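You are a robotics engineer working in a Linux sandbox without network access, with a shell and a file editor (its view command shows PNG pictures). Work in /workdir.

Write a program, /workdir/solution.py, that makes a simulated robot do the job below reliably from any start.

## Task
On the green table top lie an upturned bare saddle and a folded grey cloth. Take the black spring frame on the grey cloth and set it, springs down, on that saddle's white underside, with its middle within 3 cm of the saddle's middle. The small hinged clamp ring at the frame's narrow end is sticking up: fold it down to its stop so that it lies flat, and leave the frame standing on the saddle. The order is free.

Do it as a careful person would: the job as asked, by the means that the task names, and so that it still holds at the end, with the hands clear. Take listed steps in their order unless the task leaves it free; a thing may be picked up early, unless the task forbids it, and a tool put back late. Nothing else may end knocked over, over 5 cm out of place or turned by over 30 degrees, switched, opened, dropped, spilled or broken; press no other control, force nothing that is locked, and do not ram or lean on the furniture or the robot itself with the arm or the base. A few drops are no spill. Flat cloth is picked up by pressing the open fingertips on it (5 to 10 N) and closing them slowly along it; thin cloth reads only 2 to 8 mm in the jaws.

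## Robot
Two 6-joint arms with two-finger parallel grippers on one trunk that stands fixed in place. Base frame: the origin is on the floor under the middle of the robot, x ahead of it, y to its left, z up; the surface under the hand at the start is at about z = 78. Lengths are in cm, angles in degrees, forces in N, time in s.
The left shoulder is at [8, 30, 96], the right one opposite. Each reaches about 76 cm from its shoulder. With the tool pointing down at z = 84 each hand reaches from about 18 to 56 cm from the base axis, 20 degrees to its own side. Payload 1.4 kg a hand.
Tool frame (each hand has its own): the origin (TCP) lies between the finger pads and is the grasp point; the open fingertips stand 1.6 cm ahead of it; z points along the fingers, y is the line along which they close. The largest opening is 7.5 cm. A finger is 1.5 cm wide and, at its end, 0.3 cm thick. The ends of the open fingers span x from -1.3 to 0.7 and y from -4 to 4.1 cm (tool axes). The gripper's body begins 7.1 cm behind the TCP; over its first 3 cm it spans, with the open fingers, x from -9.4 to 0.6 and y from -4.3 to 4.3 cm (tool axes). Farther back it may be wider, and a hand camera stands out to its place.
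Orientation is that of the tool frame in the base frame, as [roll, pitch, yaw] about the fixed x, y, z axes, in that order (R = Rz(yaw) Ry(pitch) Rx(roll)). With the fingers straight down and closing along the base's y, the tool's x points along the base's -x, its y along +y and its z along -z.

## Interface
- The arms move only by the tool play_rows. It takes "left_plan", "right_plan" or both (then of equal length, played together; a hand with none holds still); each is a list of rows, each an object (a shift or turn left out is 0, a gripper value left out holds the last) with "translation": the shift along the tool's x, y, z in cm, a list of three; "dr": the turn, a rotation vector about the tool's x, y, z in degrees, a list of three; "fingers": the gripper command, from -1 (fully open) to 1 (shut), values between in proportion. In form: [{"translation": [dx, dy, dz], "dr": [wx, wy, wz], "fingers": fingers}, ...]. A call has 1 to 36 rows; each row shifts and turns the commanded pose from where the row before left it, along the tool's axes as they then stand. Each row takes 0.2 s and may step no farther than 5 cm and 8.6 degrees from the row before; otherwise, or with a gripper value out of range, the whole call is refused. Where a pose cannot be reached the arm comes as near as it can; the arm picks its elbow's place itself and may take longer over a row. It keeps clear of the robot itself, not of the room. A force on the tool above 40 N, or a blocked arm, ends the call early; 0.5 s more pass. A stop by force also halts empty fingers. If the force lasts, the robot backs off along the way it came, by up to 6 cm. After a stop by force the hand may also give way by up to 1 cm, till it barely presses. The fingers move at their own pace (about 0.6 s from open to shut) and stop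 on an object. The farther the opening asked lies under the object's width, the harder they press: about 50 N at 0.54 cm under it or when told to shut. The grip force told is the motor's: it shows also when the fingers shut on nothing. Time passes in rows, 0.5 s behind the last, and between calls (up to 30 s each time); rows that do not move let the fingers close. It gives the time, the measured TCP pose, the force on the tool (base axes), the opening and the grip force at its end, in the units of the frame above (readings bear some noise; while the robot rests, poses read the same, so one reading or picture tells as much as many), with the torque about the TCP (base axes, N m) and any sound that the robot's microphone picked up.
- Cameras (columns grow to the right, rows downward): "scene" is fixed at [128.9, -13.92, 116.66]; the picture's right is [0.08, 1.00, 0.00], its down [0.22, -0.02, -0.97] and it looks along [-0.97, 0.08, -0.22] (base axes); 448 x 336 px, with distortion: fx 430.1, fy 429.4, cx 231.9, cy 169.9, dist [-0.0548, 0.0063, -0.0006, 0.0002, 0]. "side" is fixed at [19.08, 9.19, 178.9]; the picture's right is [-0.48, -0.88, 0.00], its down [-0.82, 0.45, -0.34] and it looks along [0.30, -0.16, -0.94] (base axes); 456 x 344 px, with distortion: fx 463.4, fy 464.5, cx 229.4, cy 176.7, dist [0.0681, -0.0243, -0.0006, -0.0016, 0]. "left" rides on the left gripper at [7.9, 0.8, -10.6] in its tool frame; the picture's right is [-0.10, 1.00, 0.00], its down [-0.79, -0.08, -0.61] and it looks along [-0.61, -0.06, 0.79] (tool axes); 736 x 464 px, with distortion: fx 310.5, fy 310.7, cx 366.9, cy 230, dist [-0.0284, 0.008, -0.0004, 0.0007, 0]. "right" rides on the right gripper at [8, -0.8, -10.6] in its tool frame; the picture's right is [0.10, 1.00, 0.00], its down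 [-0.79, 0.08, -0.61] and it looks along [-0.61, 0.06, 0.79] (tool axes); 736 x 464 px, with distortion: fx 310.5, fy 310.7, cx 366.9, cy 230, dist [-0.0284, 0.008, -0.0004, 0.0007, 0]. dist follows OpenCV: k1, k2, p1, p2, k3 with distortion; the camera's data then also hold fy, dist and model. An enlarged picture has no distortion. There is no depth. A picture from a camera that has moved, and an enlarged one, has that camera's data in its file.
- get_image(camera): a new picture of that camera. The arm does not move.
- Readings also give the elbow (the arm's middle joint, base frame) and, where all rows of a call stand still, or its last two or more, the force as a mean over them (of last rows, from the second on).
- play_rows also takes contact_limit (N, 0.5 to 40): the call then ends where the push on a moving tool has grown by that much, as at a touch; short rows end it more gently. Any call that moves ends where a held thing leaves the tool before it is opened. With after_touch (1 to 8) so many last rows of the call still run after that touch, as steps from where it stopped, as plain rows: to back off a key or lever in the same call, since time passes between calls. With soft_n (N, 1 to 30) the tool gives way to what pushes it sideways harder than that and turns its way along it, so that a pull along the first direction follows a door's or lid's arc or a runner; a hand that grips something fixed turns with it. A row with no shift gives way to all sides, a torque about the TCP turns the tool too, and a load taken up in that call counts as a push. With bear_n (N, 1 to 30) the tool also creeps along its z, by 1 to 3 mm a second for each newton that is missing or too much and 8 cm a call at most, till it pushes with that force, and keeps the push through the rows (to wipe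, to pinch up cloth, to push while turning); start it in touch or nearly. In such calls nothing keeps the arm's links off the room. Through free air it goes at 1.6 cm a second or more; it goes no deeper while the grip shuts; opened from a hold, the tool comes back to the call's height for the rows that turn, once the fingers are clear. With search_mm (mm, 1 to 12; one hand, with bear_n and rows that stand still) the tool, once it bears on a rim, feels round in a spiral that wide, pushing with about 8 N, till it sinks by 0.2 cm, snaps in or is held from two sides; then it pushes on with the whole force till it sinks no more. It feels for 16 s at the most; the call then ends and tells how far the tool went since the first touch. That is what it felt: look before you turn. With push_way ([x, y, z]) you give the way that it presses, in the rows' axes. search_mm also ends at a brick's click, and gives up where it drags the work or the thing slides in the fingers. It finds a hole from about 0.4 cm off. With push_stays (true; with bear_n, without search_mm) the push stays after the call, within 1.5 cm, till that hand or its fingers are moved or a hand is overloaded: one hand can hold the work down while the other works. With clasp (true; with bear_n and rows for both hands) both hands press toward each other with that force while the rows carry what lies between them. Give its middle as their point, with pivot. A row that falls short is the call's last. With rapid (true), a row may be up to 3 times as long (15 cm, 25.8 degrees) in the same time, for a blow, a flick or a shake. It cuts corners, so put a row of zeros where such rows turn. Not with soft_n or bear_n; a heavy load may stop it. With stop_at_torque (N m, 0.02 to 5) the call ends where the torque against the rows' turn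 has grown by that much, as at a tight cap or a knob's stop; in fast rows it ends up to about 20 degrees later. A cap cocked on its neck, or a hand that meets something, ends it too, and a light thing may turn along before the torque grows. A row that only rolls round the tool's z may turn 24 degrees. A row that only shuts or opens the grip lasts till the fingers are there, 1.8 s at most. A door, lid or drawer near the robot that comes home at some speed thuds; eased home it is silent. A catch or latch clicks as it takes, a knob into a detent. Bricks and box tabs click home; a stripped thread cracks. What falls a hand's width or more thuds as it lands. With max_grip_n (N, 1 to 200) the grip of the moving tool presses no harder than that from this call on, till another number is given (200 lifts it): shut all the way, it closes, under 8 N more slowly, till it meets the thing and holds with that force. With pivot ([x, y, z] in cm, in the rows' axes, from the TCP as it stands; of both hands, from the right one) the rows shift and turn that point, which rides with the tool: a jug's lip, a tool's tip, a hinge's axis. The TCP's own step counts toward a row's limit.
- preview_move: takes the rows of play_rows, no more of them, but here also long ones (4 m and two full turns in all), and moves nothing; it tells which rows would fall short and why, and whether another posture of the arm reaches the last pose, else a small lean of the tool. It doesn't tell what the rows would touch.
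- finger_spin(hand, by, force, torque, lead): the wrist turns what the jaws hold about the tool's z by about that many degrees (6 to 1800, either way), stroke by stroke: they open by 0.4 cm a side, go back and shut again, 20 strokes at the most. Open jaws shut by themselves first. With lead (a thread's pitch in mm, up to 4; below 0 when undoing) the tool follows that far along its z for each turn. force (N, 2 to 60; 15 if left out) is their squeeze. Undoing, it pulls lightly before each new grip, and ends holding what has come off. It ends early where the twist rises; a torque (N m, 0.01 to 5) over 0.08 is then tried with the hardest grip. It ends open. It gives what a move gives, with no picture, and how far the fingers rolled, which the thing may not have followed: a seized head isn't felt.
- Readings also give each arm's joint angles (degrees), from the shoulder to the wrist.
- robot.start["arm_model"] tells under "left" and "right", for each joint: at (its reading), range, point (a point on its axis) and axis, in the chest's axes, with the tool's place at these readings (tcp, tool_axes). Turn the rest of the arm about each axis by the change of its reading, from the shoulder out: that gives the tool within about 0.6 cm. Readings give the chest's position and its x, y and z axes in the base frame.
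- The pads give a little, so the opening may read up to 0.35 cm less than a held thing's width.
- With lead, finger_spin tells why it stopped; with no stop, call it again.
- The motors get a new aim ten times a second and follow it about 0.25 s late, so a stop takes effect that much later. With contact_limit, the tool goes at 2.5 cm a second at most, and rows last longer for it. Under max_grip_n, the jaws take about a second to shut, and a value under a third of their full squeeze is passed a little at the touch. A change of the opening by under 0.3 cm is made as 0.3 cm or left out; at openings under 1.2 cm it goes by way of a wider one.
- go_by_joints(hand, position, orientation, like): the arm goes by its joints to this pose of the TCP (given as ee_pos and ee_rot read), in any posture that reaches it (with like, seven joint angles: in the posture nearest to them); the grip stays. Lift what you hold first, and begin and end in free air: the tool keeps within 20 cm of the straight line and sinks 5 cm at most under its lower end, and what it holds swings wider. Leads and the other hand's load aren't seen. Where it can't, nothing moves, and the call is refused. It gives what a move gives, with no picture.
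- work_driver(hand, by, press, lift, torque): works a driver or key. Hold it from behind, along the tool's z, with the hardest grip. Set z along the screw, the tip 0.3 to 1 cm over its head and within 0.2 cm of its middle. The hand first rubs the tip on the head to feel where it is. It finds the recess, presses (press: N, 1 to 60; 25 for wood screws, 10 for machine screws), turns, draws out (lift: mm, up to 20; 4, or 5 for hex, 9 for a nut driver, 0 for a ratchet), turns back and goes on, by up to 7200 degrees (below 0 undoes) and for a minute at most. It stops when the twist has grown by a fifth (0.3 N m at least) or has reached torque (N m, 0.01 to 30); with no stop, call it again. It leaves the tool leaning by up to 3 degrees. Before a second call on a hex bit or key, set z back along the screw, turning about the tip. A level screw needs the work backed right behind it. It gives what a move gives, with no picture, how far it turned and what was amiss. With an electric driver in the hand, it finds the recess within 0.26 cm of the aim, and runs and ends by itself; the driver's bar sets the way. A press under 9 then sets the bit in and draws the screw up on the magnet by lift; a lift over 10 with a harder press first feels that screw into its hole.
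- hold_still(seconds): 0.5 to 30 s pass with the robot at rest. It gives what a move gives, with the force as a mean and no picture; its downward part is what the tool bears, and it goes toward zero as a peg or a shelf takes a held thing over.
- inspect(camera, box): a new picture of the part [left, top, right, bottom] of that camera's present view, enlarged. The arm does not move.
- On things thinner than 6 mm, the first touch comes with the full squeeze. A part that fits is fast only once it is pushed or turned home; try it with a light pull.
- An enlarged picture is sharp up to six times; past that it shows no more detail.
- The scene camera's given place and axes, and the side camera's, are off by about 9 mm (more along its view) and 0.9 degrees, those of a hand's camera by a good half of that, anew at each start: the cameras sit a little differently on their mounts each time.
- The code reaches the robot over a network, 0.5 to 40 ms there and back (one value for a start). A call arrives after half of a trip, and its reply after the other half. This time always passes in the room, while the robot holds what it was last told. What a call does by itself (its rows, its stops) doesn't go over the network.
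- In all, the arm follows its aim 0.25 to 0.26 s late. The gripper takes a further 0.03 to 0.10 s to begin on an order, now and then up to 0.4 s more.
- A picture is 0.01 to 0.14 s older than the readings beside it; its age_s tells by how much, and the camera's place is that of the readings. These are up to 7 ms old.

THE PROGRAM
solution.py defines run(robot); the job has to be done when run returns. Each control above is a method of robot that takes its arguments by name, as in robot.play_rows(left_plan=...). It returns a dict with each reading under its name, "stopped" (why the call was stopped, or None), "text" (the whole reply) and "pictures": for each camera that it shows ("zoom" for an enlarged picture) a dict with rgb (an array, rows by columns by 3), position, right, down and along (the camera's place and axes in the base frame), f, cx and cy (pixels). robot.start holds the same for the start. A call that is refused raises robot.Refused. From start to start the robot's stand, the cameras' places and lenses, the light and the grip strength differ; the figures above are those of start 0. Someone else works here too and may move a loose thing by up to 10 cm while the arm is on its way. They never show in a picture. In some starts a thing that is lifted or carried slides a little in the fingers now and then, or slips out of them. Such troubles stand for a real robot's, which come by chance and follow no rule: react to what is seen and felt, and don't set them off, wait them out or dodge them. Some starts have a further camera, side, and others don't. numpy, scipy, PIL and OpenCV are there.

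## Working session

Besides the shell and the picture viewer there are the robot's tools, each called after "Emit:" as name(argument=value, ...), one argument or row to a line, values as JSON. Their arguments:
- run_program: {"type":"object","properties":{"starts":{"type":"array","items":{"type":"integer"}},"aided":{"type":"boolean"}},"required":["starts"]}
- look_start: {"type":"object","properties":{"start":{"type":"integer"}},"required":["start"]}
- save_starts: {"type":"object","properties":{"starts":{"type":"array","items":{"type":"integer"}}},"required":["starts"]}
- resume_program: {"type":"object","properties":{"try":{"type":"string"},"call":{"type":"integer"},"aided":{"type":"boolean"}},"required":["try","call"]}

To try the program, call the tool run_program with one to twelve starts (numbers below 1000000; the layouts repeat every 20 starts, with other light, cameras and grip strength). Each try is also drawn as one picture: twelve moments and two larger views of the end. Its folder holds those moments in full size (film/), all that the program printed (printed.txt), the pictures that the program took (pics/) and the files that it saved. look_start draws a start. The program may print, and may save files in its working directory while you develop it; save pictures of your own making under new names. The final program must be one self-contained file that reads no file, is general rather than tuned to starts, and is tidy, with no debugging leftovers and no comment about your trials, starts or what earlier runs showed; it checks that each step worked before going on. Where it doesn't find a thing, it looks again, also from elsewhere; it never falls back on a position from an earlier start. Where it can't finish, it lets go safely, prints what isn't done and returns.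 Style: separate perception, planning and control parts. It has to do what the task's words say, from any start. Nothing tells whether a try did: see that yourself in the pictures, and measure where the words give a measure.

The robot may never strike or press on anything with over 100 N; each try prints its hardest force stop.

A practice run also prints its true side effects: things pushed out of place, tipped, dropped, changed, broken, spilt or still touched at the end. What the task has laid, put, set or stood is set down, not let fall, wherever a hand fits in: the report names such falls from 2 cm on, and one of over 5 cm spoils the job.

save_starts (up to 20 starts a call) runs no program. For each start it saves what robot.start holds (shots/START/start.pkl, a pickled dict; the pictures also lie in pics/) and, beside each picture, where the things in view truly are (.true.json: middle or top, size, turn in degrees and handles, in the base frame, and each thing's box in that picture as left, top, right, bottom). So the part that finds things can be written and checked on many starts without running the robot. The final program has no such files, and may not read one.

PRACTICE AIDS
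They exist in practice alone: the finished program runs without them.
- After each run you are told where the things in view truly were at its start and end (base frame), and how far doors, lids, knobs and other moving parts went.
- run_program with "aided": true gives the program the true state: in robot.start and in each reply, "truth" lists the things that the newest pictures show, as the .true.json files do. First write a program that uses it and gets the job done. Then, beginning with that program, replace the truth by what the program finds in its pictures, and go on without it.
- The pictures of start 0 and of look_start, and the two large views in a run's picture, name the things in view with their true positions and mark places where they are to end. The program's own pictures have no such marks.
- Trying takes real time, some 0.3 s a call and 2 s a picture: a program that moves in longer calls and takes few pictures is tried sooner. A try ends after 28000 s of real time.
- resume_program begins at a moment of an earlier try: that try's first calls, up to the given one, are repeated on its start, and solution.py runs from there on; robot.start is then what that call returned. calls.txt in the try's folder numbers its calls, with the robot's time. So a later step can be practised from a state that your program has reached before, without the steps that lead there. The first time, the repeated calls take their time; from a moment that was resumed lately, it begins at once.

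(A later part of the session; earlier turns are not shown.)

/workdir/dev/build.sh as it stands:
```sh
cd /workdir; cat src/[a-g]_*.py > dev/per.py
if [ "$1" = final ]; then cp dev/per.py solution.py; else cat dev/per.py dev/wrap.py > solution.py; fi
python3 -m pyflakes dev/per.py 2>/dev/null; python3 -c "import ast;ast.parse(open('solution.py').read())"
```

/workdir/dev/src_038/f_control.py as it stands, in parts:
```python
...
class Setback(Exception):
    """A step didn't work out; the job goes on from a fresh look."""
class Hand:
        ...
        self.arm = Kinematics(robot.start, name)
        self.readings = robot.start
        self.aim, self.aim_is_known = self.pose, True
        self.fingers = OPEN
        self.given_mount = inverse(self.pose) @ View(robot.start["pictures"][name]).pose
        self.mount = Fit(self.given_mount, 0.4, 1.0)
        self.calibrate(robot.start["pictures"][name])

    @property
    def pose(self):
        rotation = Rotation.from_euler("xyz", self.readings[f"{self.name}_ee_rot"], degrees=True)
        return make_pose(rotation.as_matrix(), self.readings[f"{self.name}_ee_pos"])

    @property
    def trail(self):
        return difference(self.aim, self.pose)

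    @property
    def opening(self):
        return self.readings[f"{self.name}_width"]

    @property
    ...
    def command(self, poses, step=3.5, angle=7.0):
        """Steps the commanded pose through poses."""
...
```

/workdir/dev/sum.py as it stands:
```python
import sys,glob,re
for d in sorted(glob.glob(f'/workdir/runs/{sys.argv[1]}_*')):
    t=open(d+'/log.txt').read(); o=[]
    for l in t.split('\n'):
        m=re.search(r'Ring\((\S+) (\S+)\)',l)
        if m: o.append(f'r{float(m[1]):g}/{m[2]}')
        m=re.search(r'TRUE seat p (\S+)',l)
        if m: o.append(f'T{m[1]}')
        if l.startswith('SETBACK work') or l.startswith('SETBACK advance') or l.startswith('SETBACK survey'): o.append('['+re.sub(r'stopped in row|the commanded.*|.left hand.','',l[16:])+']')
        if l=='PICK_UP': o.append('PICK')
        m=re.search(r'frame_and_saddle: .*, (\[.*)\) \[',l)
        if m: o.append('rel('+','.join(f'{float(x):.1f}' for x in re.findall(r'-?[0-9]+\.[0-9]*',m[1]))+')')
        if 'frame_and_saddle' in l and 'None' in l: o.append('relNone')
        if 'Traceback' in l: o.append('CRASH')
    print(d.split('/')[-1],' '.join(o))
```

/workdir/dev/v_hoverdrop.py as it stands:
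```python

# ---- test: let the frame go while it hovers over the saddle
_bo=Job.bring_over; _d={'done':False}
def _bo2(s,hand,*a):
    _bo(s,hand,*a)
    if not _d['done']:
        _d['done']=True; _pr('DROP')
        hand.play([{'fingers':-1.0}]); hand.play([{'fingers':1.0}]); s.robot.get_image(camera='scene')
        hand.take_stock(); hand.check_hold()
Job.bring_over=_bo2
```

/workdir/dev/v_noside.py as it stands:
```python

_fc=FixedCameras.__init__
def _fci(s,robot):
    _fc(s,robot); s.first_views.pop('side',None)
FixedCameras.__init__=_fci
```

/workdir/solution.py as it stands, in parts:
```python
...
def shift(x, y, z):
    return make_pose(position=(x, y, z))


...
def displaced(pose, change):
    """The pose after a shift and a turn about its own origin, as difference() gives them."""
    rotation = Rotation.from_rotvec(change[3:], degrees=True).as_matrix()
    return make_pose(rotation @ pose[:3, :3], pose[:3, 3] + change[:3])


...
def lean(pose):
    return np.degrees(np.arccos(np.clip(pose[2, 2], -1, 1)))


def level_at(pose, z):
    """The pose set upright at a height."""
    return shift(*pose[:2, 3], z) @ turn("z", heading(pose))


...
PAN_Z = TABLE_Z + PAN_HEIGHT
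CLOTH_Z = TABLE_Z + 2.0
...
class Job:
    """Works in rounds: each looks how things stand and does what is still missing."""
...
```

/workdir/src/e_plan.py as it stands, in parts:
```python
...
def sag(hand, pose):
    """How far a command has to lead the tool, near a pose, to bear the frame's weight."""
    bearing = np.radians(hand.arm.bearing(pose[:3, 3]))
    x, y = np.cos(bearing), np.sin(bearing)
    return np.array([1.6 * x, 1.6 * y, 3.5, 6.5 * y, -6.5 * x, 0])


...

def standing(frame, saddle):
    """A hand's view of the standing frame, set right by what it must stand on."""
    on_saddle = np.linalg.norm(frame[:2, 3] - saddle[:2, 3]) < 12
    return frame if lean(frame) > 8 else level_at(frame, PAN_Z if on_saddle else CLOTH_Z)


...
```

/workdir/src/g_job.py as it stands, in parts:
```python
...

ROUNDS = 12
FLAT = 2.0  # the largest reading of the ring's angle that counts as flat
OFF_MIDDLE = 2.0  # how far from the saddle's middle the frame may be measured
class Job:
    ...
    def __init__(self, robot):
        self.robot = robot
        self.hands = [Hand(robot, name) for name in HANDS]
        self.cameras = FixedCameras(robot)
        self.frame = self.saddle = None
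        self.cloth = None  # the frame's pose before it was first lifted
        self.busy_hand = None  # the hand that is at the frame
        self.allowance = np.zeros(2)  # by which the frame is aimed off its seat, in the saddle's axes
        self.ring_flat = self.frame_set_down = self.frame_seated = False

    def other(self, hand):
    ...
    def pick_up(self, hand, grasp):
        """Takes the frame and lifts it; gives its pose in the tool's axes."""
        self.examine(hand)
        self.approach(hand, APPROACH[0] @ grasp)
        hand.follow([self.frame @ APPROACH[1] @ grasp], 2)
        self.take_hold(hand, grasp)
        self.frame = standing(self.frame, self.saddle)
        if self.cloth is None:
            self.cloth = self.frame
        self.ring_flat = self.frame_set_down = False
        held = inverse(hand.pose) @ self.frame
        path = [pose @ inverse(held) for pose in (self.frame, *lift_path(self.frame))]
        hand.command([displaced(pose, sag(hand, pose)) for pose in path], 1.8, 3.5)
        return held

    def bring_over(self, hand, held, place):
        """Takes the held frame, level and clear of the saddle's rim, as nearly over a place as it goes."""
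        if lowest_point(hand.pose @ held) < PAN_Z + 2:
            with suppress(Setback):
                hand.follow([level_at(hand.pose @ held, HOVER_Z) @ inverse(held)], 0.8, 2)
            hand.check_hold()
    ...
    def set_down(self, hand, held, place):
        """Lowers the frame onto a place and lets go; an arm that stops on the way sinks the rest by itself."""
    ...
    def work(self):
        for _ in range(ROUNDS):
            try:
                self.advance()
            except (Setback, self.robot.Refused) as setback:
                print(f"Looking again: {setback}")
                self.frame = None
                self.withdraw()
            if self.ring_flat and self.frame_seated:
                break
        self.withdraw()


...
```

```bash
cd /workdir && ls runs/044_start303 runs/044_start303/film; grep -n -E "DROP|PICK_UP|TRUE|frame_and_saddle|SETBACK|LINE_UP|BRING|SET_DOWN" runs/044_start303/log.txt | head -90
```

```text
runs/044_start303:
calls.txt
film
film.png
log.pkl
log.txt
pics
printed.txt
solution.py

runs/044_start303/film:
00_0s.png
01_25s.png
02_52s.png
03_88s.png
04_121s.png
05_135s.png
06_202s.png
07_227s.png
08_299s.png
09_377s.png
10_413s.png
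11_462s.png
7:   #1 get_image scene TRUE spring ([51.9, 13.0, 84.3], -90.0, 0) TRUE bicycl ([50.9, -17.6, 82.4], -111.0, 0) TRUE seat p 80.0 TRUE folded ([52.0, 13.0, 79.0], -90.0, 0)
51:   #17 get_image left TRUE seat p 24.9
65:   #23 get_image left TRUE spring ([51.6, 13.1, 84.3], -90.0, 0) TRUE seat p -0.0
74:PICK_UP
95:   #34 hold_still  TRUE spring ([46.9, 9.9, 83.4], -82.0, 10) TRUE folded ([51.7, 12.5, 79.0], -91.0, 0)
96:SETBACK pick_up stopped in row 10 (left hand): the held thing left the tool; the commanded pose is now the measured one
97:SETBACK carry_to_saddle stopped in row 10 (left hand): the held thing left the tool; the commanded pose is now the measured one
98:SETBACK move_frame stopped in row 10 (left hand): the held thing left the tool; the commanded pose is now the measured one
99:SETBACK advance stopped in row 10 (left hand): the held thing left the tool; the commanded pose is now the measured one
145:PICK_UP
168:LINE_UP
171:   #52 inspect scene TRUE spring ([46.8, 10.8, 95.0], -82.0, 1) TRUE folded ([51.7, 12.6, 79.0], -91.0, 0)
174:  frame_and_saddle: ([ 53.19 -16.06  85.8 ] hd -16.4 lean 0.0, [-12.85  23.98   4.37] hd 24.9 lean 1.0) [0.7s]
175:BRING_OVER
180:DROP
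183:   #57 get_image scene TRUE spring ([51.3, -16.6, 90.3], -67.0, 2) TRUE bicycl ([50.9, -17.5, 82.4], -110.0, 0)
185:SETBACK line_up the spring frame has left the fingers
186:SETBACK carry_to_saddle the spring frame has left the fingers
187:SETBACK move_frame the spring frame has left the fingers
188:SETBACK advance the spring frame has left the fingers
233:PICK_UP
254:LINE_UP
257:   #75 inspect scene TRUE spring ([49.5, -17.2, 92.0], -67.0, 5) TRUE bicycl ([48.9, -17.8, 83.0], -113.0, 5)
260:  frame_and_saddle: ([ 47.99 -19.11  85.8 ] hd -28.6 lean 0.0, [1.42 3.54 3.15] hd 51.5 lean 7.2) [0.6s]
261:BRING_OVER
263:   #77 hold_still  TRUE spring ([48.8, -18.3, 90.1], -80.0, 0) TRUE bicycl ([48.0, -18.7, 82.4], -129.0, 0)
264:SETBACK bring_over the spring frame has left the fingers
265:SETBACK line_up the spring frame has left the fingers
266:SETBACK carry_to_saddle the spring frame has left the fingers
267:SETBACK move_frame the spring frame has left the fingers
268:SETBACK advance the spring frame has left the fingers
313:PICK_UP
334:LINE_UP
337:   #94 inspect scene TRUE spring ([46.5, -18.8, 91.4], -80.0, 8) TRUE bicycl ([44.9, -19.4, 83.2], -129.0, 3)
340:  frame_and_saddle: ([ 46.94 -18.29  85.8 ] hd -35.6 lean 0.0, [0.64 0.5  0.62] hd 45.5 lean 5.4) [0.6s]
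341:BRING_OVER
354:   #99 inspect scene TRUE spring ([45.1, -18.1, 96.3], -99.0, 2) TRUE bicycl ([44.4, -18.4, 87.8], -147.0, 5)
357:  frame_and_saddle: ([ 43.93 -18.86  85.8 ] hd -58.1 lean 0.0, [0.37 3.12 2.09] hd 48.9 lean 5.6) [0.5s]
358:BRING_OVER
371:   #104 inspect scene TRUE spring ([41.8, -17.6, 99.6], -120.0, 5) TRUE bicycl ([41.8, -18.3, 91.0], -168.0, 12)
374:  frame_and_saddle: ([ 34.   -22.36  85.8 ] hd -94.4 lean 0.0, [-5.46  9.2   5.84] hd 64.0 lean 3.5) [0.7s]
375:BRING_OVER
377:   #106 hold_still  TRUE spring ([37.2, -18.9, 99.7], -147.0, 6) TRUE bicycl ([37.6, -19.2, 91.0], 165.0, 13)
381:   #108 get_image left TRUE spring ([37.2, -18.8, 99.7], -147.0, 6) TRUE bicycl ([37.7, -19.2, 91.0], 165.0, 14)
384:   #109 inspect scene TRUE spring ([37.2, -18.9, 99.7], -147.0, 6)
389:  frame_and_saddle: ([ 24.59 -25.63  85.8 ] hd -126.7 lean 0.0, [-15.09   7.9    9.38] hd 70.4 lean 1.5) [1.2s]
390:BRING_OVER
392:   #111 hold_still  TRUE spring ([37.3, -18.8, 99.7], -147.0, 6) TRUE bicycl ([37.9, -19.1, 90.9], 165.0, 14)
397:   #114 go_by_joints  TRUE bicycl ([37.9, -19.1, 90.9], 165.0, 15)
402:   #116 inspect scene TRUE bicycl ([37.9, -19.2, 90.8], 165.0, 15)
405:  frame_and_saddle: ([ 19.29 -29.36  85.8 ] hd -119.5 lean 0.0, [-19.48  12.36  12.16] hd 62.8 lean 2.5) [0.6s]
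406:BRING_OVER
408:   #118 hold_still  TRUE spring ([37.2, -18.9, 99.4], -148.0, 6) TRUE bicycl ([37.8, -19.3, 90.6], 164.0, 15)
411:   #120 hold_still  TRUE bicycl ([37.8, -19.4, 90.5], 164.0, 16)
418:   #123 inspect scene TRUE bicycl ([37.8, -19.4, 90.4], 164.0, 16)
421:  frame_and_saddle: ([ 19.82 -29.78  85.8 ] hd -121.6 lean 0.0, [-20.63  11.28  12.41] hd 64.1 lean 1.9) [0.5s]
422:SETBACK line_up the spring frame couldn't be brought over the saddle
424:BRING_OVER
431:SET_DOWN
444:SETBACK carry_to_saddle the spring frame couldn't be brought over the saddle
445:SETBACK move_frame the spring frame couldn't be brought over the saddle
446:SETBACK advance the spring frame couldn't be brought over the saddle
450:   #133 go_by_joints  TRUE spring ([48.6, -21.3, 90.3], -66.0, 1) TRUE bicycl ([48.0, -20.3, 82.4], -128.0, 0)
487:PICK_UP
510:LINE_UP
513:   #148 inspect scene TRUE spring ([46.6, -21.9, 91.9], -67.0, 6) TRUE bicycl ([45.9, -20.3, 82.9], -133.0, 5)
516:  frame_and_saddle: ([ 46.88 -19.96  85.8 ] hd -42.5 lean 0.0, [ 1.59 -0.31  1.65] hd 65.6 lean 10.7) [0.7s]
517:BRING_OVER
528:   #152 inspect scene TRUE spring ([44.8, -19.2, 95.3], -104.0, 6) TRUE bicycl ([47.1, -18.3, 86.3], -168.0, 19)
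531:  frame_and_saddle: ([ 34.39 -19.18  85.8 ] hd -65.3 lean 0.0, [ 4.8  11.65  7.79] hd 50.4 lean 3.3) [0.9s]
532:BRING_OVER
543:   #156 inspect scene TRUE spring ([32.8, -18.3, 93.4], -128.0, 4) TRUE bicycl ([34.8, -18.1, 84.2], 172.0, 18)
548:  frame_and_saddle: ([ 27.18 -16.55  85.8 ] hd -76.6 lean 0.0, None) [1.2s]
549:BRING_OVER
551:   #158 hold_still  TRUE spring ([28.9, -16.6, 93.6], -138.0, 7) TRUE bicycl ([30.7, -17.1, 84.3], 169.0, 21)
558:  frame_and_saddle: (None, None) [0.2s]
559:BRING_OVER
561:   #161 hold_still  TRUE spring ([28.7, -16.5, 93.4], -138.0, 7) TRUE bicycl ([30.4, -16.9, 84.1], 169.0, 21)
569:  frame_and_saddle: ([ 21.92 -13.96  85.8 ] hd -82.0 lean 0.0, [3.   9.42 6.83] hd 33.5 lean 2.8) [0.6s]
570:BRING_OVER
572:   #164 hold_still  TRUE spring ([28.7, -16.4, 93.4], -138.0, 7) TRUE bicycl ([30.4, -16.9, 84.1], 170.0, 21)
579:  frame_and_saddle: (None, None) [0.2s]
580:SETBACK line_up the spring frame couldn't be brought over the saddle
582:BRING_OVER
587:SET_DOWN
600:SETBACK carry_to_saddle the spring frame couldn't be brought over the saddle
601:SETBACK move_frame the spring frame couldn't be brought over the saddle
602:SETBACK advance the spring frame couldn't be brought over the saddle
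606:   #174 go_by_joints  TRUE spring ([48.9, -22.1, 90.3], -60.0, 2) TRUE bicycl ([48.2, -21.6, 82.4], -119.0, 0)
643:PICK_UP
```

```bash
cd /workdir && sed -n 233,262p runs/044_start303/log.txt; sed -n 313,356p runs/044_start303/log.txt; cat > dev/t58.py <<'E'
import glob,re,sys
import numpy as np
for d in sorted(glob.glob('/workdir/runs/0[34]*_*')):
    try: L=open(d+'/log.txt').read().split('\n')
    except Exception: continue
    for i,l in enumerate(L):
        if l=='LINE_UP':
            # last two play rows before
            rows=[(j,x) for j,x in enumerate(L[:i]) if ' rows -> ' in x][-2:]
            p=[np.array(eval(re.search(r'-> (\[.*?\])',x)[1])) for j,x in rows]
            if p[0][2]>90:
                tr=L[rows[1][0]+1].strip()
                rel=next((x for x in L[i:] if 'frame_and_saddle' in x),'')
                print(d.split('/')[-1],np.round(p[1]-p[0],1),tr,rel[rel.find(', [')+2:][:45])
E
python3 dev/t58.py
```

```text
PICK_UP
EXAMINE
PARK
   #67 t=116.3 r 1 rows -> [41.82, -20.54, 102.95] w=7.49   
        trail [-0.07  0.22  0.63  0.21 -1.08  0.26]
   #68 get_image right
  frame_around: Fit(0.65 seen 0.99 [ 51.5  -16.15  86.24] hd 24.2 lean 2.1) [0.4s]
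  ring_angle_in: Ring(-1.5 2.9) [0.2s]
APPROACH
   #69 t=118.0 r 3 rows -> [43.66, -19.79, 98.75] w=7.49   
        trail [-0.07  0.07  0.18  0.62 -0.42 -0.18]
   #70 get_image right
  refind_frame: Fit(0.62 seen 0.98 [ 51.59 -16.47  86.29] hd 24.0 lean 1.9) [0.3s]
   #71 t=119.5 r 3 rows -> [46.8, -18.52, 95.56] w=7.49   
        trail [ 0.4   0.26  0.26  0.24 -0.86 -0.4 ]
TAKE_HOLD
   #72 t=121.0 r 5 rows -> [50.49, -16.79, 93.59] w=7.49   
        trail [ 0.44  0.16  0.12 -0.04 -0.61 -0.34]
   #73 t=122.4 r 1 rows -> [50.54, -16.82, 93.63] w=5.98   
   #74 t=124.3 r 7 rows -> [49.21, -17.32, 95.68] w=5.98   
        trail [  2.86   0.95   6.45   3.58 -12.02   0.37]
LINE_UP
FIND_HOLD
COMPARE
   #75 inspect scene TRUE spring ([49.5, -17.2, 92.0], -67.0, 5) TRUE bicycl ([48.9, -17.8, 83.0], -113.0, 5)
  saddle_around: Fit(0.80 seen 1.00 [ 47.99 -19.11  83.92] hd -28.6 lean 3.2) [0.3s]
  frame_around: Fit(0.71 seen 1.00 [ 49.77 -17.69  86.25] hd 23.0 lean 5.1) [0.4s]
  frame_and_saddle: ([ 47.99 -19.11  85.8 ] hd -28.6 lean 0.0, [1.42 3.54 3.15] hd 51.5 lean 7.2) [0.6s]
BRING_OVER
   #76 t=127.6 r 8 rows -> [48.53, -17.73, 103.12] w=0.0 stopped in row 8 (right hand): the held thing left the tool; the commanded pose is now the measured one  
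PICK_UP
EXAMINE
PARK
   #86 t=155.6 r 1 rows -> [38.72, -19.84, 102.82] w=7.49   
        trail [-0.12  0.08  0.51  0.35 -0.52  0.22]
   #87 get_image right
  frame_around: Fit(0.64 seen 0.98 [ 48.87 -17.95  86.02] hd 10.6 lean 0.2) [0.5s]
  ring_angle_in: Ring(-1.5 2.9) [0.3s]
APPROACH
   #88 t=157.5 r 3 rows -> [40.84, -19.4, 98.87] w=7.49   
        trail [-0.04 -0.11  0.14 -0.16 -0.72  0.08]
   #89 get_image right
  refind_frame: Fit(0.62 seen 0.99 [ 48.84 -18.02  86.  ] hd 10.7 lean 0.4) [0.4s]
   #90 t=159.1 r 3 rows -> [44.15, -18.95, 95.57] w=7.49   
        trail [ 0.4   0.02  0.1  -0.06 -0.58  0.35]
TAKE_HOLD
   #91 t=160.7 r 5 rows -> [47.96, -18.26, 93.12] w=7.49   
        trail [ 0.45  0.1   0.19  0.03 -0.75  0.44]
   #92 t=162.1 r 1 rows -> [48.1, -18.3, 93.22] w=5.98   
   #93 t=164.0 r 7 rows -> [46.33, -18.8, 94.82] w=5.98   
        trail [  3.31   0.93   6.9    3.51 -13.56   0.15]
LINE_UP
FIND_HOLD
COMPARE
   #94 inspect scene TRUE spring ([46.5, -18.8, 91.4], -80.0, 8) TRUE bicycl ([44.9, -19.4, 83.2], -129.0, 3)
  saddle_around: Fit(0.72 seen 1.00 [ 46.94 -18.29  85.92] hd -35.6 lean 3.4) [0.3s]
  frame_around: Fit(0.66 seen 1.00 [ 46.52 -19.29  85.72] hd 9.9 lean 8.7) [0.4s]
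  frame_and_saddle: ([ 46.94 -18.29  85.8 ] hd -35.6 lean 0.0, [0.64 0.5  0.62] hd 45.5 lean 5.4) [0.6s]
BRING_OVER
   #95 t=166.4 r 6 rows -> [45.97, -18.62, 98.82] w=5.98   
        trail [  2.89   0.74   7.11   3.64 -13.53  -0.48]
   #96 t=169.3 r 12 rows -> [44.62, -17.69, 99.99] w=5.98   
        trail [  2.81   0.65   6.14   3.8  -12.15  -2.41]
   #97 t=170.7 r 4 rows -> [44.51, -17.73, 99.76] w=5.98   
        trail [  2.87   0.61   5.6    3.4  -11.61  -2.34]
   #98 t=171.6 r 2 rows -> [44.53, -17.7, 99.54] w=5.98   
        trail [  2.87   0.54   5.23   3.33 -11.2   -2.33]
WATCH_SADDLE
PARK
FIND_HOLD
COMPARE
   #99 inspect scene TRUE spring ([45.1, -18.1, 96.3], -99.0, 2) TRUE bicycl ([44.4, -18.4, 87.8], -147.0, 5)
  saddle_around: Fit(0.78 seen 1.00 [ 43.93 -18.86  89.25] hd -58.1 lean 3.2) [0.2s]
  frame_around: Fit(0.56 seen 1.00 [ 45.52 -18.54  90.6 ] hd -9.3 lean 2.8) [0.3s]
037_start305 [ 0.1 -0.1  2.6] trail [ 1.12 -0.93  5.86 -5.29 -6.89 -0.05] [0.28 5.63 2.71] hd -22.0 lean 5.1) [2.0s]
037_start308 [ 0.2 -0.1  2.2] trail [ 1.06 -0.91  6.27 -5.61 -6.92 -0.17] [-0.92  6.16  1.98] hd -26.0 lean 4.4) [1.1s]
040_start306 [ 0.  -0.1  2.8] trail [ 1.01 -1.12  5.7  -6.36 -5.51  0.07] [-1.82 -2.86  3.82] hd -26.6 lean 2.2) [2.0s]
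040_start313 [0.1 0.1 2.8] trail [ 1.15 -1.16  5.71 -5.41 -6.18 -0.07] [-3.35  0.59  2.49] hd -27.0 lean 1.8) [1.2s]
040_start317 [ 0.6 -0.2  3.7] trail [ 0.5  -0.88  4.76 -5.21 -5.66 -0.5 ] [ 2.29 -1.13  2.86] hd -27.5 lean 3.3) [1.5s]
040_start317 [ 0.5 -0.2  3. ] trail [ 0.68 -0.97  5.47 -5.68 -5.78 -0.28] [-1.41  0.44  2.59] hd -27.9 lean 0.7) [1.1s]
040_start319 [-0.1  0.3  2.2] trail [ 1.23 -1.49  6.31 -6.9  -6.83 -0.32] [-3.68  1.62  2.49] hd -30.0 lean 4.6) [1.4s]
041_start310 [ 0.1 -0.1  3.1] trail [ 1.14 -0.99  5.36 -5.19 -6.22 -0.11] [-2.99  0.6   2.88] hd -25.5 lean 1.7) [0.7s]
041_start317 [ 0.6 -0.4  4.1] trail [ 0.59 -0.74  4.42 -4.99 -5.07 -0.08] [ 2.43 -1.15  3.5 ] hd -27.0 lean 1.7) [1.3s]
041_start319 [ 0.4 -0.1  4.2] trail [ 0.65 -1.03  4.25 -5.19 -4.61 -0.26] [-2.89  1.97  4.82] hd -26.0 lean 1.3) [1.3s]
042_start302 [ 0.3 -0.2  2.9] trail [ 0.84 -0.88  5.61 -5.94 -5.8  -0.13] [-2.52  0.81  2.43] hd -26.7 lean 2.4) [1.0s]
042_start305 [ 0.5 -0.5  5.7] trail [ 0.69 -0.62  2.8  -3.23 -3.68 -0.05] [ 3.14 -1.86  5.77] hd -28.6 lean 1.5) [0.8s]
042_start308 [0.9 0.5 5.8] trail [ 0.69 -0.21  2.66  0.35 -4.76 -0.98] [ 4.94 -1.92  6.81] hd -24.7 lean 4.8) [2.2s]
042_start311 [ 0.5 -0.2  4.4] trail [ 0.6  -0.89  4.14 -4.84 -5.05 -0.39] [ 1.3  -3.71  4.93] hd -26.4 lean 7.6) [1.0s]
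043_start300 [ 0.2 -0.1  3.3] trail [ 0.82 -1.09  5.15 -5.83 -5.18 -0.1 ]  frame_and_saddle: ([ 50.08 -14.69  85.8 ] hd
043_start301 [ 0.5 -0.1  4.8] trail [ 0.75 -0.9   3.72 -4.01 -4.71 -0.08] [0.35 0.92 4.72] hd -30.3 lean 0.5) [0.4s]
043_start307 [0.2 0.1 4.5] trail [ 0.98 -1.09  4.04 -4.27 -5.51 -0.31] [-0.69 -0.23  3.92] hd -36.9 lean 0.5) [0.4s]
043_start318 [ 0.2 -0.2  3.8] trail [ 0.97 -0.88  4.65 -5.12 -5.34  0.09] [ 1.49 -0.76  3.78] hd -22.2 lean 0.7) [0.5s]
044_start106 [ 0.2 -0.3  4.1] trail [ 0.86 -0.89  4.37 -5.31 -4.9  -0.06]  frame_and_saddle: (None, None) [0.2s]
044_start303 [-1.3 -0.5  2.1] trail [  2.86   0.95   6.45   3.58 -12.02   0.37] [1.42 3.54 3.15] hd 51.5 lean 7.2) [0.6s]
044_start303 [-1.8 -0.5  1.6] trail [  3.31   0.93   6.9    3.51 -13.56   0.15] [0.64 0.5  0.62] hd 45.5 lean 5.4) [0.6s]
044_start303 [-1.6 -0.5  1.9] trail [  3.15   0.79   6.57   2.57 -12.7    0.44] [ 1.59 -0.31  1.65] hd 65.6 lean 10.7) [0.7s]
044_start303 [-1.5 -0.4  2.4] trail [  3.04   0.7    6.08   2.33 -12.09   1.06] [1.99 3.05 3.45] hd 66.8 lean 11.8) [0.6s]
044_start309 [ 0.2 -0.2  4.3] trail [ 0.93 -0.85  4.17 -4.67 -5.09  0.09] [2.91 4.21 4.98] hd -14.2 lean 5.3) [0.5s]
044_start314 [ 0.1 -0.2  3.2] trail [ 1.07 -0.79  5.33 -5.08 -6.05  0.1 ]  frame_and_saddle: ([ 55.21 -18.87  85.8 ] hd
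044_start314 [1.  0.5 5.2] trail [ 0.49 -0.03  3.26  1.58 -4.8  -0.66]  frame_and_saddle: ([ 55.48 -18.86  85.8 ] hd
044_start314 [0.9 0.3 5. ] trail [ 0.65  0.07  3.47  1.47 -5.17 -0.45]  frame_and_saddle: ([ 58.25 -18.04  85.8 ] hd
044_start316 [ 0.3 -0.1  2.8] trail [ 0.89 -0.96  5.66 -5.26 -6.29 -0.24] [ 2.49 -0.08  3.39] hd -35.2 lean 1.9) [0.4s]
044_start319 [ 0.6 -0.3  3.7] trail [ 0.53 -0.85  4.79 -5.45 -5.24 -0.15] [2.2  6.09 6.41] hd -22.5 lean 3.6) [0.4s]
```

```bash
cd /workdir && cat > dev/t59.py <<'E'
import glob,re,sys,pickle
import numpy as np
np.set_printoptions(precision=2,suppress=True,linewidth=200)
for d in sorted(glob.glob('/workdir/runs/04[234]*_*')):
    L=open(d+'/log.txt').read().split('\n')
    log=pickle.load(open(d+'/log.pkl','rb'))
    for i,l in enumerate(L):
        if l=='LINE_UP':
            rows=[(j,x) for j,x in enumerate(L[:i]) if ' rows -> ' in x][-2:]
            n=[int(re.search(r'#(\d+)',x)[1]) for j,x in rows]
            h='left' if ' l ' in rows[1][1] else 'right'
            a,b=log[n[0]][2],log[n[1]][2]
            print(d.split('/')[-1],h[0],round(a[h+'_ee_pos'][2]),np.array(a[h+'_wrist_force']),np.array(b[h+'_wrist_force']),np.array(b[h+'_torque']),L[rows[1][0]+1].strip())
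    del log
E
python3 dev/t59.py
```

```text
042_start302 l 88 [-5.   0.8  1.4] [ 0.1 -0.3 -6.1] [-0.1  -0.06  0.06] trail [ 1.28 -0.31  4.4  -2.67 -6.87  0.58]
042_start302 l 95 [-2.6  2.   1.4] [-5.1  4.5 -5.5] [-0.03 -0.08 -0.01] trail [ 0.84 -0.88  5.61 -5.94 -5.8  -0.13]
042_start305 l 85 [-1.5 -1.7  1.3] [ 2.7 -1.6 -7.5] [-0.09 -0.07  0.09] trail [ 1.38 -0.48  4.61 -2.74 -7.02  0.29]
042_start305 l 91 [1.2 0.1 1.8] [ 1.4 -1.  -1.8] [-0.06 -0.1  -0.03] trail [ 0.69 -0.62  2.8  -3.23 -3.68 -0.05]
042_start308 l 87 [-2.6  1.5  0.8] [-0.8  0.6 -7.1] [-0.05 -0.08  0.06] trail [ 1.41 -0.48  4.46 -3.   -6.99  0.46]
042_start308 r 93 [-4.5 -2.3 -0.1] [-2.8 -1.9 -4.8] [ 0.04 -0.04  0.  ] trail [ 0.69 -0.21  2.66  0.35 -4.76 -0.98]
042_start311 l 86 [-3.   0.9  1.6] [ 4.2 -1.6 -7.1] [-0.1  -0.04  0.03] trail [ 1.63 -0.55  4.67 -2.8  -7.41  0.32]
042_start311 l 93 [-3.3  4.9  0.3] [ 6.8 -6.3 -1.1] [0.14 0.11 0.01] trail [ 0.6  -0.89  4.14 -4.84 -5.05 -0.39]
043_start300 l 88 [-4.6  1.5  1.2] [-0.1  0.  -7.2] [-0.11 -0.04  0.01] trail [ 1.29 -0.52  3.96 -2.74 -6.14  0.48]
043_start300 l 94 [-1.6  1.7  1.3] [-0.9  2.4 -5.2] [ 0.01 -0.06 -0.04] trail [ 0.82 -1.09  5.15 -5.83 -5.18 -0.1 ]
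043_start301 l 88 [-3.1  1.2  0.8] [-0.7  0.2 -7.6] [-0.09 -0.12  0.05] trail [ 1.42 -0.4   4.49 -2.07 -6.98  0.21]
043_start301 l 95 [-3.4  4.3  2. ] [-5.1  3.8 -5.5] [-0.03 -0.06 -0.08] trail [ 0.75 -0.9   3.72 -4.01 -4.71 -0.08]
043_start303 l 88 [-3.4  2.2  0.8] [-1.5  0.6 -6.8] [-0.08 -0.07  0.06] trail [ 1.36 -0.53  3.99 -2.63 -6.53  0.56]
043_start307 l 86 [-3.   0.2  0.5] [-0.9 -0.8 -5.8] [-0.05 -0.07  0.01] trail [ 1.58 -0.41  4.42 -1.76 -6.93  0.28]
043_start307 l 92 [-4.8  4.7 -0.2] [-5.   2.9 -5.2] [ 0.   -0.02 -0.04] trail [ 0.98 -1.09  4.04 -4.27 -5.51 -0.31]
043_start314 l 85 [-2.8  1.2  1.9] [ 0.5  1.1 -8.2] [-0.11 -0.02  0.01] trail [ 1.39 -0.42  4.64 -2.76 -7.11  0.42]
043_start318 l 87 [-2.4  1.5  2.4] [-1.3  0.3 -7.2] [-0.05 -0.07  0.  ] trail [ 1.42 -0.47  4.52 -2.73 -7.19  0.39]
043_start318 l 93 [ 0.7 -1.3  2.3] [-6.9  7.4 -5.4] [ 0.03 -0.01  0.01] trail [ 0.97 -0.88  4.65 -5.12 -5.34  0.09]
044_start106 l 87 [-3.6  0.8  1.5] [-1.2  1.1 -6.6] [-0.05 -0.06  0.01] trail [ 1.15 -0.39  3.92 -2.94 -6.53  0.26]
044_start106 l 94 [-3.7  4.3 -0.1] [-5.6  6.7 -4.9] [-0.03 -0.01 -0.02] trail [ 0.86 -0.89  4.37 -5.31 -4.9  -0.06]
044_start303 r 87 [-2.1 -3.2  1.2] [ -7.2 -10.5  -7.6] [-0.03 -0.07 -0.04] trail [ 0.78  0.73  3.05  4.24 -3.97 -0.68]
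044_start303 r 94 [-4.7 -1.7  0.1] [  0.3  -0.1 -10.3] [0.   0.   0.04] trail [  2.86   0.95   6.45   3.58 -12.02   0.37]
044_start303 r 93 [-3.9 -1.2  0.1] [  0.9  -0.2 -12.9] [ 0.03 -0.11 -0.03] trail [  3.31   0.93   6.9    3.51 -13.56   0.15]
044_start303 r 93 [-2.8 -0.9  0. ] [  1.3   0.  -11.2] [-0.1  -0.05  0.07] trail [  3.15   0.79   6.57   2.57 -12.7    0.44]
044_start303 r 93 [-3.4  0.1  0.1] [  0.4   0.3 -12.5] [-0.08  0.02  0.04] trail [  3.04   0.7    6.08   2.33 -12.09   1.06]
044_start309 l 87 [-4.8  1.8  1.2] [ 0.9  0.5 -6.8] [-0.03 -0.05  0.02] trail [ 1.34 -0.58  3.9  -2.67 -6.26  0.39]
044_start309 l 94 [-3.2  3.9  0.5] [-3.6  3.9 -5.3] [-0.05 -0.03  0.03] trail [ 0.93 -0.85  4.17 -4.67 -5.09  0.09]
044_start314 l 86 [-4.1  0.3  2.4] [ 2.1 -2.5 -7. ] [-0.07 -0.02  0.05] trail [ 1.38 -0.44  4.68 -2.83 -7.2   0.23]
044_start314 l 92 [-3.6  1.3  0.4] [-3.3  2.5 -5.2] [-0.02  0.03 -0.01] trail [ 1.07 -0.79  5.33 -5.08 -6.05  0.1 ]
044_start314 r 93 [-3.8 -1.4 -0.4] [-1.1 -0.5 -6.3] [ 0.09 -0.05 -0.05] trail [ 0.49 -0.03  3.26  1.58 -4.8  -0.66]
044_start314 r 93 [-4.8 -0.8  0.6] [ 0.3 -0.4 -5.6] [ 0.02 -0.01 -0.04] trail [ 0.65  0.07  3.47  1.47 -5.17 -0.45]
044_start316 l 86 [-3.4  1.2  1.4] [-3.5  1.5 -7.1] [-0.11 -0.05  0.05] trail [ 1.4  -0.52  4.52 -2.8  -6.93  0.15]
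044_start316 l 91 [-3.9  2.8  0.3] [-2.3  2.1 -4.9] [-0.01  0.05 -0.06] trail [ 0.89 -0.96  5.66 -5.26 -6.29 -0.24]
044_start319 l 90 [-2.4  1.2  2.5] [-1.7  2.7 -7.8] [-0.19 -0.12 -0.03] trail [ 1.24 -0.41  4.71 -2.79 -6.99  0.75]
044_start319 l 96 [ 1.5 -0.5  1.9] [-7.1  7.7 -6.5] [-0.03 -0.03 -0.02] trail [ 0.53 -0.85  4.79 -5.45 -5.24 -0.15]
```

View /workdir/runs/044_start303/film.png

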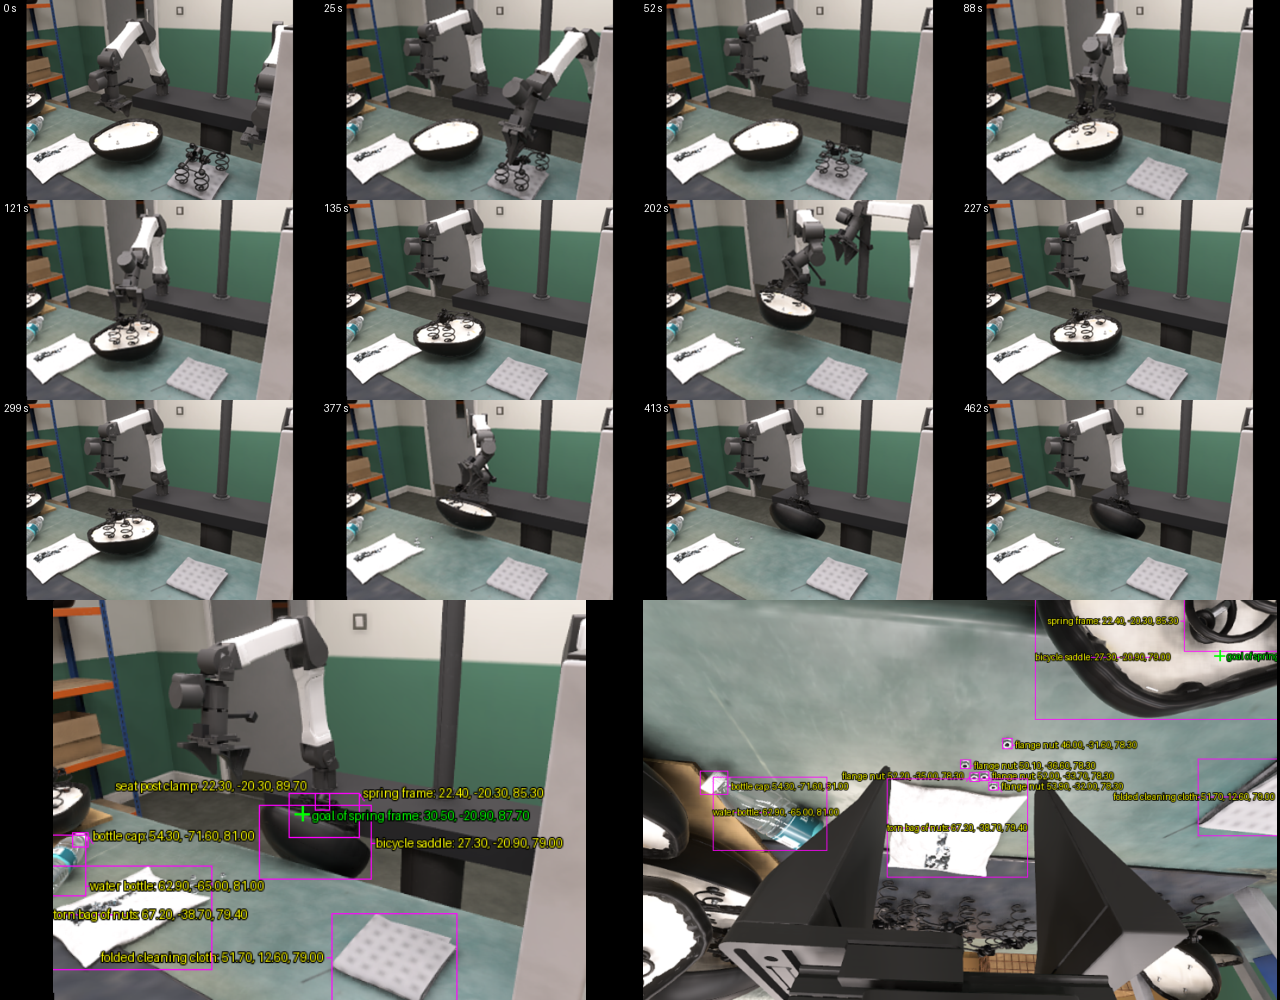

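```bash
cd /workdir && cat > dev/t60.py <<'E'
import glob,re,sys,pickle,os
import numpy as np
np.set_printoptions(precision=2,suppress=True,linewidth=200)
F=[]
for d in sorted(glob.glob('/workdir/runs/0[1234]*_*')):
    if not os.path.exists(d+'/log.pkl') or not os.path.exists(d+'/log.txt'): continue
    L=open(d+'/log.txt').read().split('\n')
    if 'LINE_UP' not in L: continue
    try: log=pickle.load(open(d+'/log.pkl','rb'))
    except Exception: continue
    for i,l in enumerate(L):
        if l=='LINE_UP':
            rows=[(j,x) for j,x in enumerate(L[:i]) if ' rows -> ' in x][-2:]
            n=[int(re.search(r'#(\d+)',x)[1]) for j,x in rows]
            h='left' if ' l ' in rows[1][1] else 'right'
            a,b=log[n[0]][2],log[n[1]][2]
            F.append((b[h+'_wrist_force'][2],d.split('/')[-1],h[0],round(a[h+'_ee_pos'][2])))
    del log
F.sort(); print(len(F)); print(F[:22]); print(np.percentile([f[0] for f in F],[5,25,50,75,95]))
E
python3 dev/t60.py; df -h /workdir | tail -1
```

```text
160
[(-12.9, '044_start303', 'r', 93), (-12.5, '044_start303', 'r', 93), (-11.2, '044_start303', 'r', 93), (-10.3, '044_start303', 'r', 94), (-10.0, '025_start51', 'l', 86), (-9.3, '041_start305', 'l', 85), (-9.3, '041_start317', 'l', 89), (-9.1, '036_start300', 'r', 86), (-9.1, '040_start313', 'l', 87), (-8.9, '010_start2', 'l', 89), (-8.5, '036_start303', 'l', 87), (-8.5, '036_start304', 'l', 84), (-8.4, '039_start313', 'l', 87), (-8.3, '025_start50', 'l', 86), (-8.2, '027_start106', 'l', 93), (-8.2, '036_start308', 'l', 87), (-8.2, '043_start314', 'l', 85), (-8.1, '019_start40', 'l', 87), (-8.1, '036_start302', 'l', 88), (-8.0, '016_start28', 'l', 88), (-8.0, '028_start106', 'l', 87), (-7.9, '016_start30', 'l', 86)]
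[-9.1  -7.53 -7.   -6.38 -5.09]
/dev/vda        252G  7.4G   74G  10% /
```

```bash
cd /workdir && cp -r src dev/src_044 && python3 - <<'E'
import re
def sub(f,a,b):
    t=open(f).read(); assert t.count(a)==1,(f,a,t.count(a)); open(f,'w').write(t.replace(a,b))
sub('src/e_plan.py','''def standing(frame, saddle):
    """A hand's view of the standing frame, set right by what it must stand on."""
    on_saddle = np.linalg.norm(frame[:2, 3] - saddle[:2, 3]) < 12
    return frame if lean(frame) > 8 else level_at(frame, PAN_Z if on_saddle else CLOTH_Z)
''','''def is_on(frame, saddle):
    return np.linalg.norm(frame[:2, 3] - saddle[:2, 3]) < 12


def standing(frame, saddle):
    """A hand's view of the standing frame, set right by what it must stand on."""
    return frame if lean(frame) > 8 else level_at(frame, PAN_Z if is_on(frame, saddle) else CLOTH_Z)
''')
sub('src/f_control.py','''    @property
    def holds_frame(self):''','''    @property
    def load(self):
        return -self.readings[f"{self.name}_wrist_force"][2]

    @property
    def holds_frame(self):''')
sub('src/g_job.py','''ROUNDS = 12
''','''ROUNDS, MOST_CATCHES = 12, 3
FRAME_LOAD = 9.5  # the most force, in N, that lifting the frame alone takes
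''')
sub('src/g_job.py','''        self.ring_flat = self.frame_set_down = self.frame_seated = False
''','''        self.catches = 0  # how often the saddle has come up with the frame
        self.ring_flat = self.frame_set_down = self.frame_seated = False
''')
sub('src/g_job.py','''        hand.command([displaced(pose, sag(hand, pose)) for pose in path], 1.8, 3.5)
        return held
''','''        hand.command([displaced(pose, sag(hand, pose)) for pose in path], 1.8, 3.5)
        if is_on(self.frame, self.saddle) and hand.load > FRAME_LOAD:
            self.catches += 1
            self.set_down(hand, held, self.frame)
            self.frame_set_down = True
            raise Setback("the spring frame has caught on the saddle")
        return held
''')
sub('src/g_job.py','''            if self.ring_flat and self.frame_seated:
                break''','''            if (self.ring_flat and self.frame_seated) or self.catches == MOST_CATCHES:
                break''')
E
sh dev/build.sh && cat dev/v_hoverdrop.py dev/v_noside.py >> solution.py
```

```text
(no output)
```

Emit:
run_program(
  starts=[303],
  aided=true,
)

```text
start 303: the program ran to its end; ended at 123 s after 76 calls; force stops 0; side effects: none; picture: runs/045_start303/film.png
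truly, at the start (base frame, cm): spring frame middle [51.9, 13.0, 84.3], turned -90.0 degrees; bicycle saddle middle [50.9, -17.6, 82.4], turned -111.0 degrees; seat post clamp middle [53.6, 13.0, 89.3], turned to 80.0 degrees (shut 0.0, open 100.0); flange nut middle [46.0, -31.6, 78.3], turned -50.0 degrees; flange nut middle [50.1, -36.6, 78.3], turned -21.0 degrees; flange nut middle [52.0, -33.7, 78.3], turned -67.0 degrees; flange nut middle [52.2, -35.0, 78.3], turned -44.0 degrees; flange nut middle [53.9, -32.0, 78.3], turned -90.0 degrees; folded cleaning cloth middle [52.0, 13.0, 79.0], turned -90.0 degrees; torn bag of nuts middle [67.2, -38.7, 79.4]; water bottle middle [62.9, -65.0, 81.0], turned -53.0 degrees; bottle cap middle [54.3, -71.6, 81.0], turned -53.0 degrees
truly, at the end (base frame, cm): spring frame middle [50.4, -17.6, 90.1], turned -137.0 degrees; bicycle saddle middle [51.0, -17.6, 82.4], turned -111.0 degrees; seat post clamp middle [52.7, -20.1, 93.2], turned to 0.2 degrees (shut 0.0, open 100.0); flange nut middle [46.0, -31.6, 78.3], turned -50.0 degrees; flange nut middle [50.1, -36.6, 78.3], turned -21.0 degrees; flange nut middle [52.0, -33.7, 78.3], turned -67.0 degrees; flange nut middle [52.2, -35.0, 78.3], turned -44.0 degrees; flange nut middle [53.9, -32.0, 78.3], turned -90.0 degrees; folded cleaning cloth middle [52.0, 12.9, 79.0], turned -90.0 degrees; torn bag of nuts middle [67.2, -38.7, 79.4]; bottle cap middle [54.3, -71.6, 81.0], turned -53.0 degrees; water bottle middle [62.9, -65.0, 81.0], turned -53.0 degrees
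truly, parts that move: seat post clamp turns from 0 (shut) to 100 (open) degrees: 80 at the start, 0.2 to 80 on the way, 0.2 at the end; seat post clamp turns from 0 (shut) to 100 (open) degrees: 26.5 at the start, -0 to 26.5 on the way, -0 at the end; seat post clamp turns from 0 (shut) to 100 (open) degrees: -0 at the start, -0 to -0 on the way, -0 at the end; seat post clamp turns from 0 (shut) to 100 (open) degrees: -0 at the start, -0 to -0 on the way, -0 at the end; seat post clamp turns from 0 (shut) to 100 (open) degrees: 0.4 at the start, 0.4 to 0.4 on the way, 0.4 at the end
Looking again: the spring frame has left the fingers
```

```bash
cd /workdir && python3 dev/sum.py 045; grep -n -E "DROP|PICK_UP|TRUE|frame_and_saddle|SETBACK|LINE_UP|BRING|SET_DOWN" runs/045_start303/log.txt | head -40; sed -n 50,70p runs/044_start303/calls.txt
```

```text
045_start303 T80.0 r81/1.6 r81/1.0 T26.5 r24/1.5 T0.4 r1.5/2.3 PICK r-1.5/2.5 rel(-9.6,29.0,5.4,20.4,1.6) T0.3 [the spring frame has left the fingers] r-3/2.4 PICK r-1.5/2.3 rel(0.1,0.8,4.2,-29.5,1.4) T0.2 rel(-0.5,0.0,4.0,-26.8,1.5) r-3/2.7 rel(-0.4,-0.4,0.1,-29.4,0.5)
7:   #1 get_image scene TRUE spring ([51.9, 13.0, 84.3], -90.0, 0) TRUE bicycl ([50.9, -17.6, 82.4], -111.0, 0) TRUE seat p 80.0 TRUE folded ([52.0, 13.0, 79.0], -90.0, 0)
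49:   #16 get_image left TRUE seat p 26.5
65:   #23 get_image left TRUE spring ([51.6, 13.1, 84.3], -90.0, 0) TRUE seat p 0.4
74:PICK_UP
96:LINE_UP
99:   #34 inspect scene TRUE spring ([51.7, 12.6, 94.4], -90.0, 1) TRUE folded ([52.0, 12.9, 79.0], -90.0, 0)
102:  frame_and_saddle: ([ 51.59 -17.64  85.8 ] hd -21.4 lean 0.0, [-9.58 29.02  5.41] hd 20.4 lean 1.6) [0.4s]
103:BRING_OVER
108:DROP
111:   #39 get_image scene TRUE spring ([50.7, -16.2, 90.1], -138.0, 0) TRUE bicycl ([51.0, -17.6, 82.4], -111.0, 0) TRUE seat p 0.3
113:SETBACK line_up the spring frame has left the fingers
114:SETBACK carry_to_saddle the spring frame has left the fingers
115:SETBACK move_frame the spring frame has left the fingers
116:SETBACK advance the spring frame has left the fingers
162:PICK_UP
187:LINE_UP
190:   #59 inspect scene TRUE spring ([51.2, -16.6, 94.2], -138.0, 1)
193:  frame_and_saddle: ([ 52.78 -16.45  85.8 ] hd -18.7 lean 0.0, [0.13 0.79 4.19] hd -29.5 lean 1.4) [0.4s]
194:BRING_OVER
200:   #62 get_image right TRUE spring ([50.5, -17.2, 94.0], -136.0, 1) TRUE seat p 0.2
209:  frame_and_saddle: ([ 51.28 -17.81  85.8 ] hd -22.6 lean 0.0, [-0.48  0.02  4.04] hd -26.8 lean 1.5) [1.4s]
210:SET_DOWN
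233:   #72 get_image right TRUE spring ([50.4, -17.6, 90.1], -137.0, 0)
248:  frame_and_saddle: ([ 52.61 -16.63  85.8 ] hd -19.7 lean 0.0, [-0.36 -0.39  0.14] hd -29.4 lean 0.5) [1.5s]
50 80.9 s play_rows
51 83.2 s play_rows
52 83.3 s inspect
53 86.8 s play_rows
54 88.4 s play_rows
55 89.3 s play_rows
56 90.6 s play_rows
57 90.7 s get_image
58 91.8 s hold_still
59 93.8 s play_rows
60 95.3 s play_rows
61 96.1 s go_by_joints
62 98.2 s play_rows
63 98.2 s get_image
64 98.8 s get_image
65 114.7 s play_rows
66 114.7 s get_image
67 116.3 s play_rows
68 116.3 s get_image
69 118.0 s play_rows
70 118.0 s get_image
```

```bash
cd /workdir && python3 - <<'E'
import pickle
log=pickle.load(open('runs/044_start303/log.pkl','rb'))
pickle.dump(log[0][2],open('dev/start303.pkl','wb'))
E
cat > dev/v_resume.py <<'E'

# ---- test: resume with both hands parked
_ji=Job.__init__
def _ji2(s,robot):
    now=robot.start; robot.start=_pk.load(open('/workdir/dev/start303.pkl','rb'))
    _ji(s,robot)
    r=robot.hold_still(seconds=0.5)
    for h in s.hands: h.readings=r; h.aim=h.pose; h.aim_is_known=False
    s.cloth=shift(52,13,CLOTH_Z)
Job.__init__=_ji2
E
sh dev/build.sh && cat dev/v_resume.py dev/v_noside.py >> solution.py
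```

```text
(no output)
```

Emit:
resume_program(
  try="044_start303",
  call=62,
  aided=true,
)

```text
start 303: the program ran to its end; ended at 170 s after 31 calls; force stops 0; side effects: none; picture: runs/046_start303/film.png
truly, at the start (base frame, cm): spring frame middle [51.9, 13.0, 84.3], turned -90.0 degrees; bicycle saddle middle [50.9, -17.6, 82.4], turned -111.0 degrees; seat post clamp middle [53.6, 13.0, 89.3], turned to 80.0 degrees (shut 0.0, open 100.0); flange nut middle [46.0, -31.6, 78.3], turned -50.0 degrees; flange nut middle [50.1, -36.6, 78.3], turned -21.0 degrees; flange nut middle [52.0, -33.7, 78.3], turned -67.0 degrees; flange nut middle [52.2, -35.0, 78.3], turned -44.0 degrees; flange nut middle [53.9, -32.0, 78.3], turned -90.0 degrees; folded cleaning cloth middle [52.0, 13.0, 79.0], turned -90.0 degrees; torn bag of nuts middle [67.2, -38.7, 79.4]; water bottle middle [62.9, -65.0, 81.0], turned -53.0 degrees; bottle cap middle [54.3, -71.6, 81.0], turned -53.0 degrees
truly, at the end (base frame, cm): spring frame middle [50.0, -16.8, 90.2], turned -68.0 degrees; bicycle saddle middle [49.5, -17.5, 82.4], turned -113.0 degrees; seat post clamp middle [53.0, -15.6, 93.2], turned to -0.0 degrees (shut 0.0, open 100.0); flange nut middle [46.0, -31.6, 78.3], turned -50.0 degrees; flange nut middle [50.1, -36.6, 78.3], turned -21.0 degrees; flange nut middle [52.0, -33.7, 78.3], turned -67.0 degrees; flange nut middle [52.2, -35.0, 78.3], turned -44.0 degrees; flange nut middle [53.9, -32.0, 78.3], turned -90.0 degrees; folded cleaning cloth middle [51.7, 12.6, 79.0], turned -91.0 degrees; torn bag of nuts middle [67.2, -38.7, 79.4]; bottle cap middle [54.3, -71.6, 81.0], turned -53.0 degrees; water bottle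 middle [62.9, -65.0, 81.0], turned -53.0 degrees
truly, parts that move: seat post clamp turns from 0 (shut) to 100 (open) degrees: 80 at the start, -0 to 80 on the way, -0 at the end; seat post clamp turns from 0 (shut) to 100 (open) degrees: 24.9 at the start, -0 to 24.9 on the way, -0 at the end; seat post clamp turns from 0 (shut) to 100 (open) degrees: -0 at the start, -0 to -0 on the way, -0 at the end; seat post clamp turns from 0 (shut) to 100 (open) degrees: -0 at the start, -0 to -0 on the way, -0 at the end
Looking again: the spring frame has caught on the saddle
```

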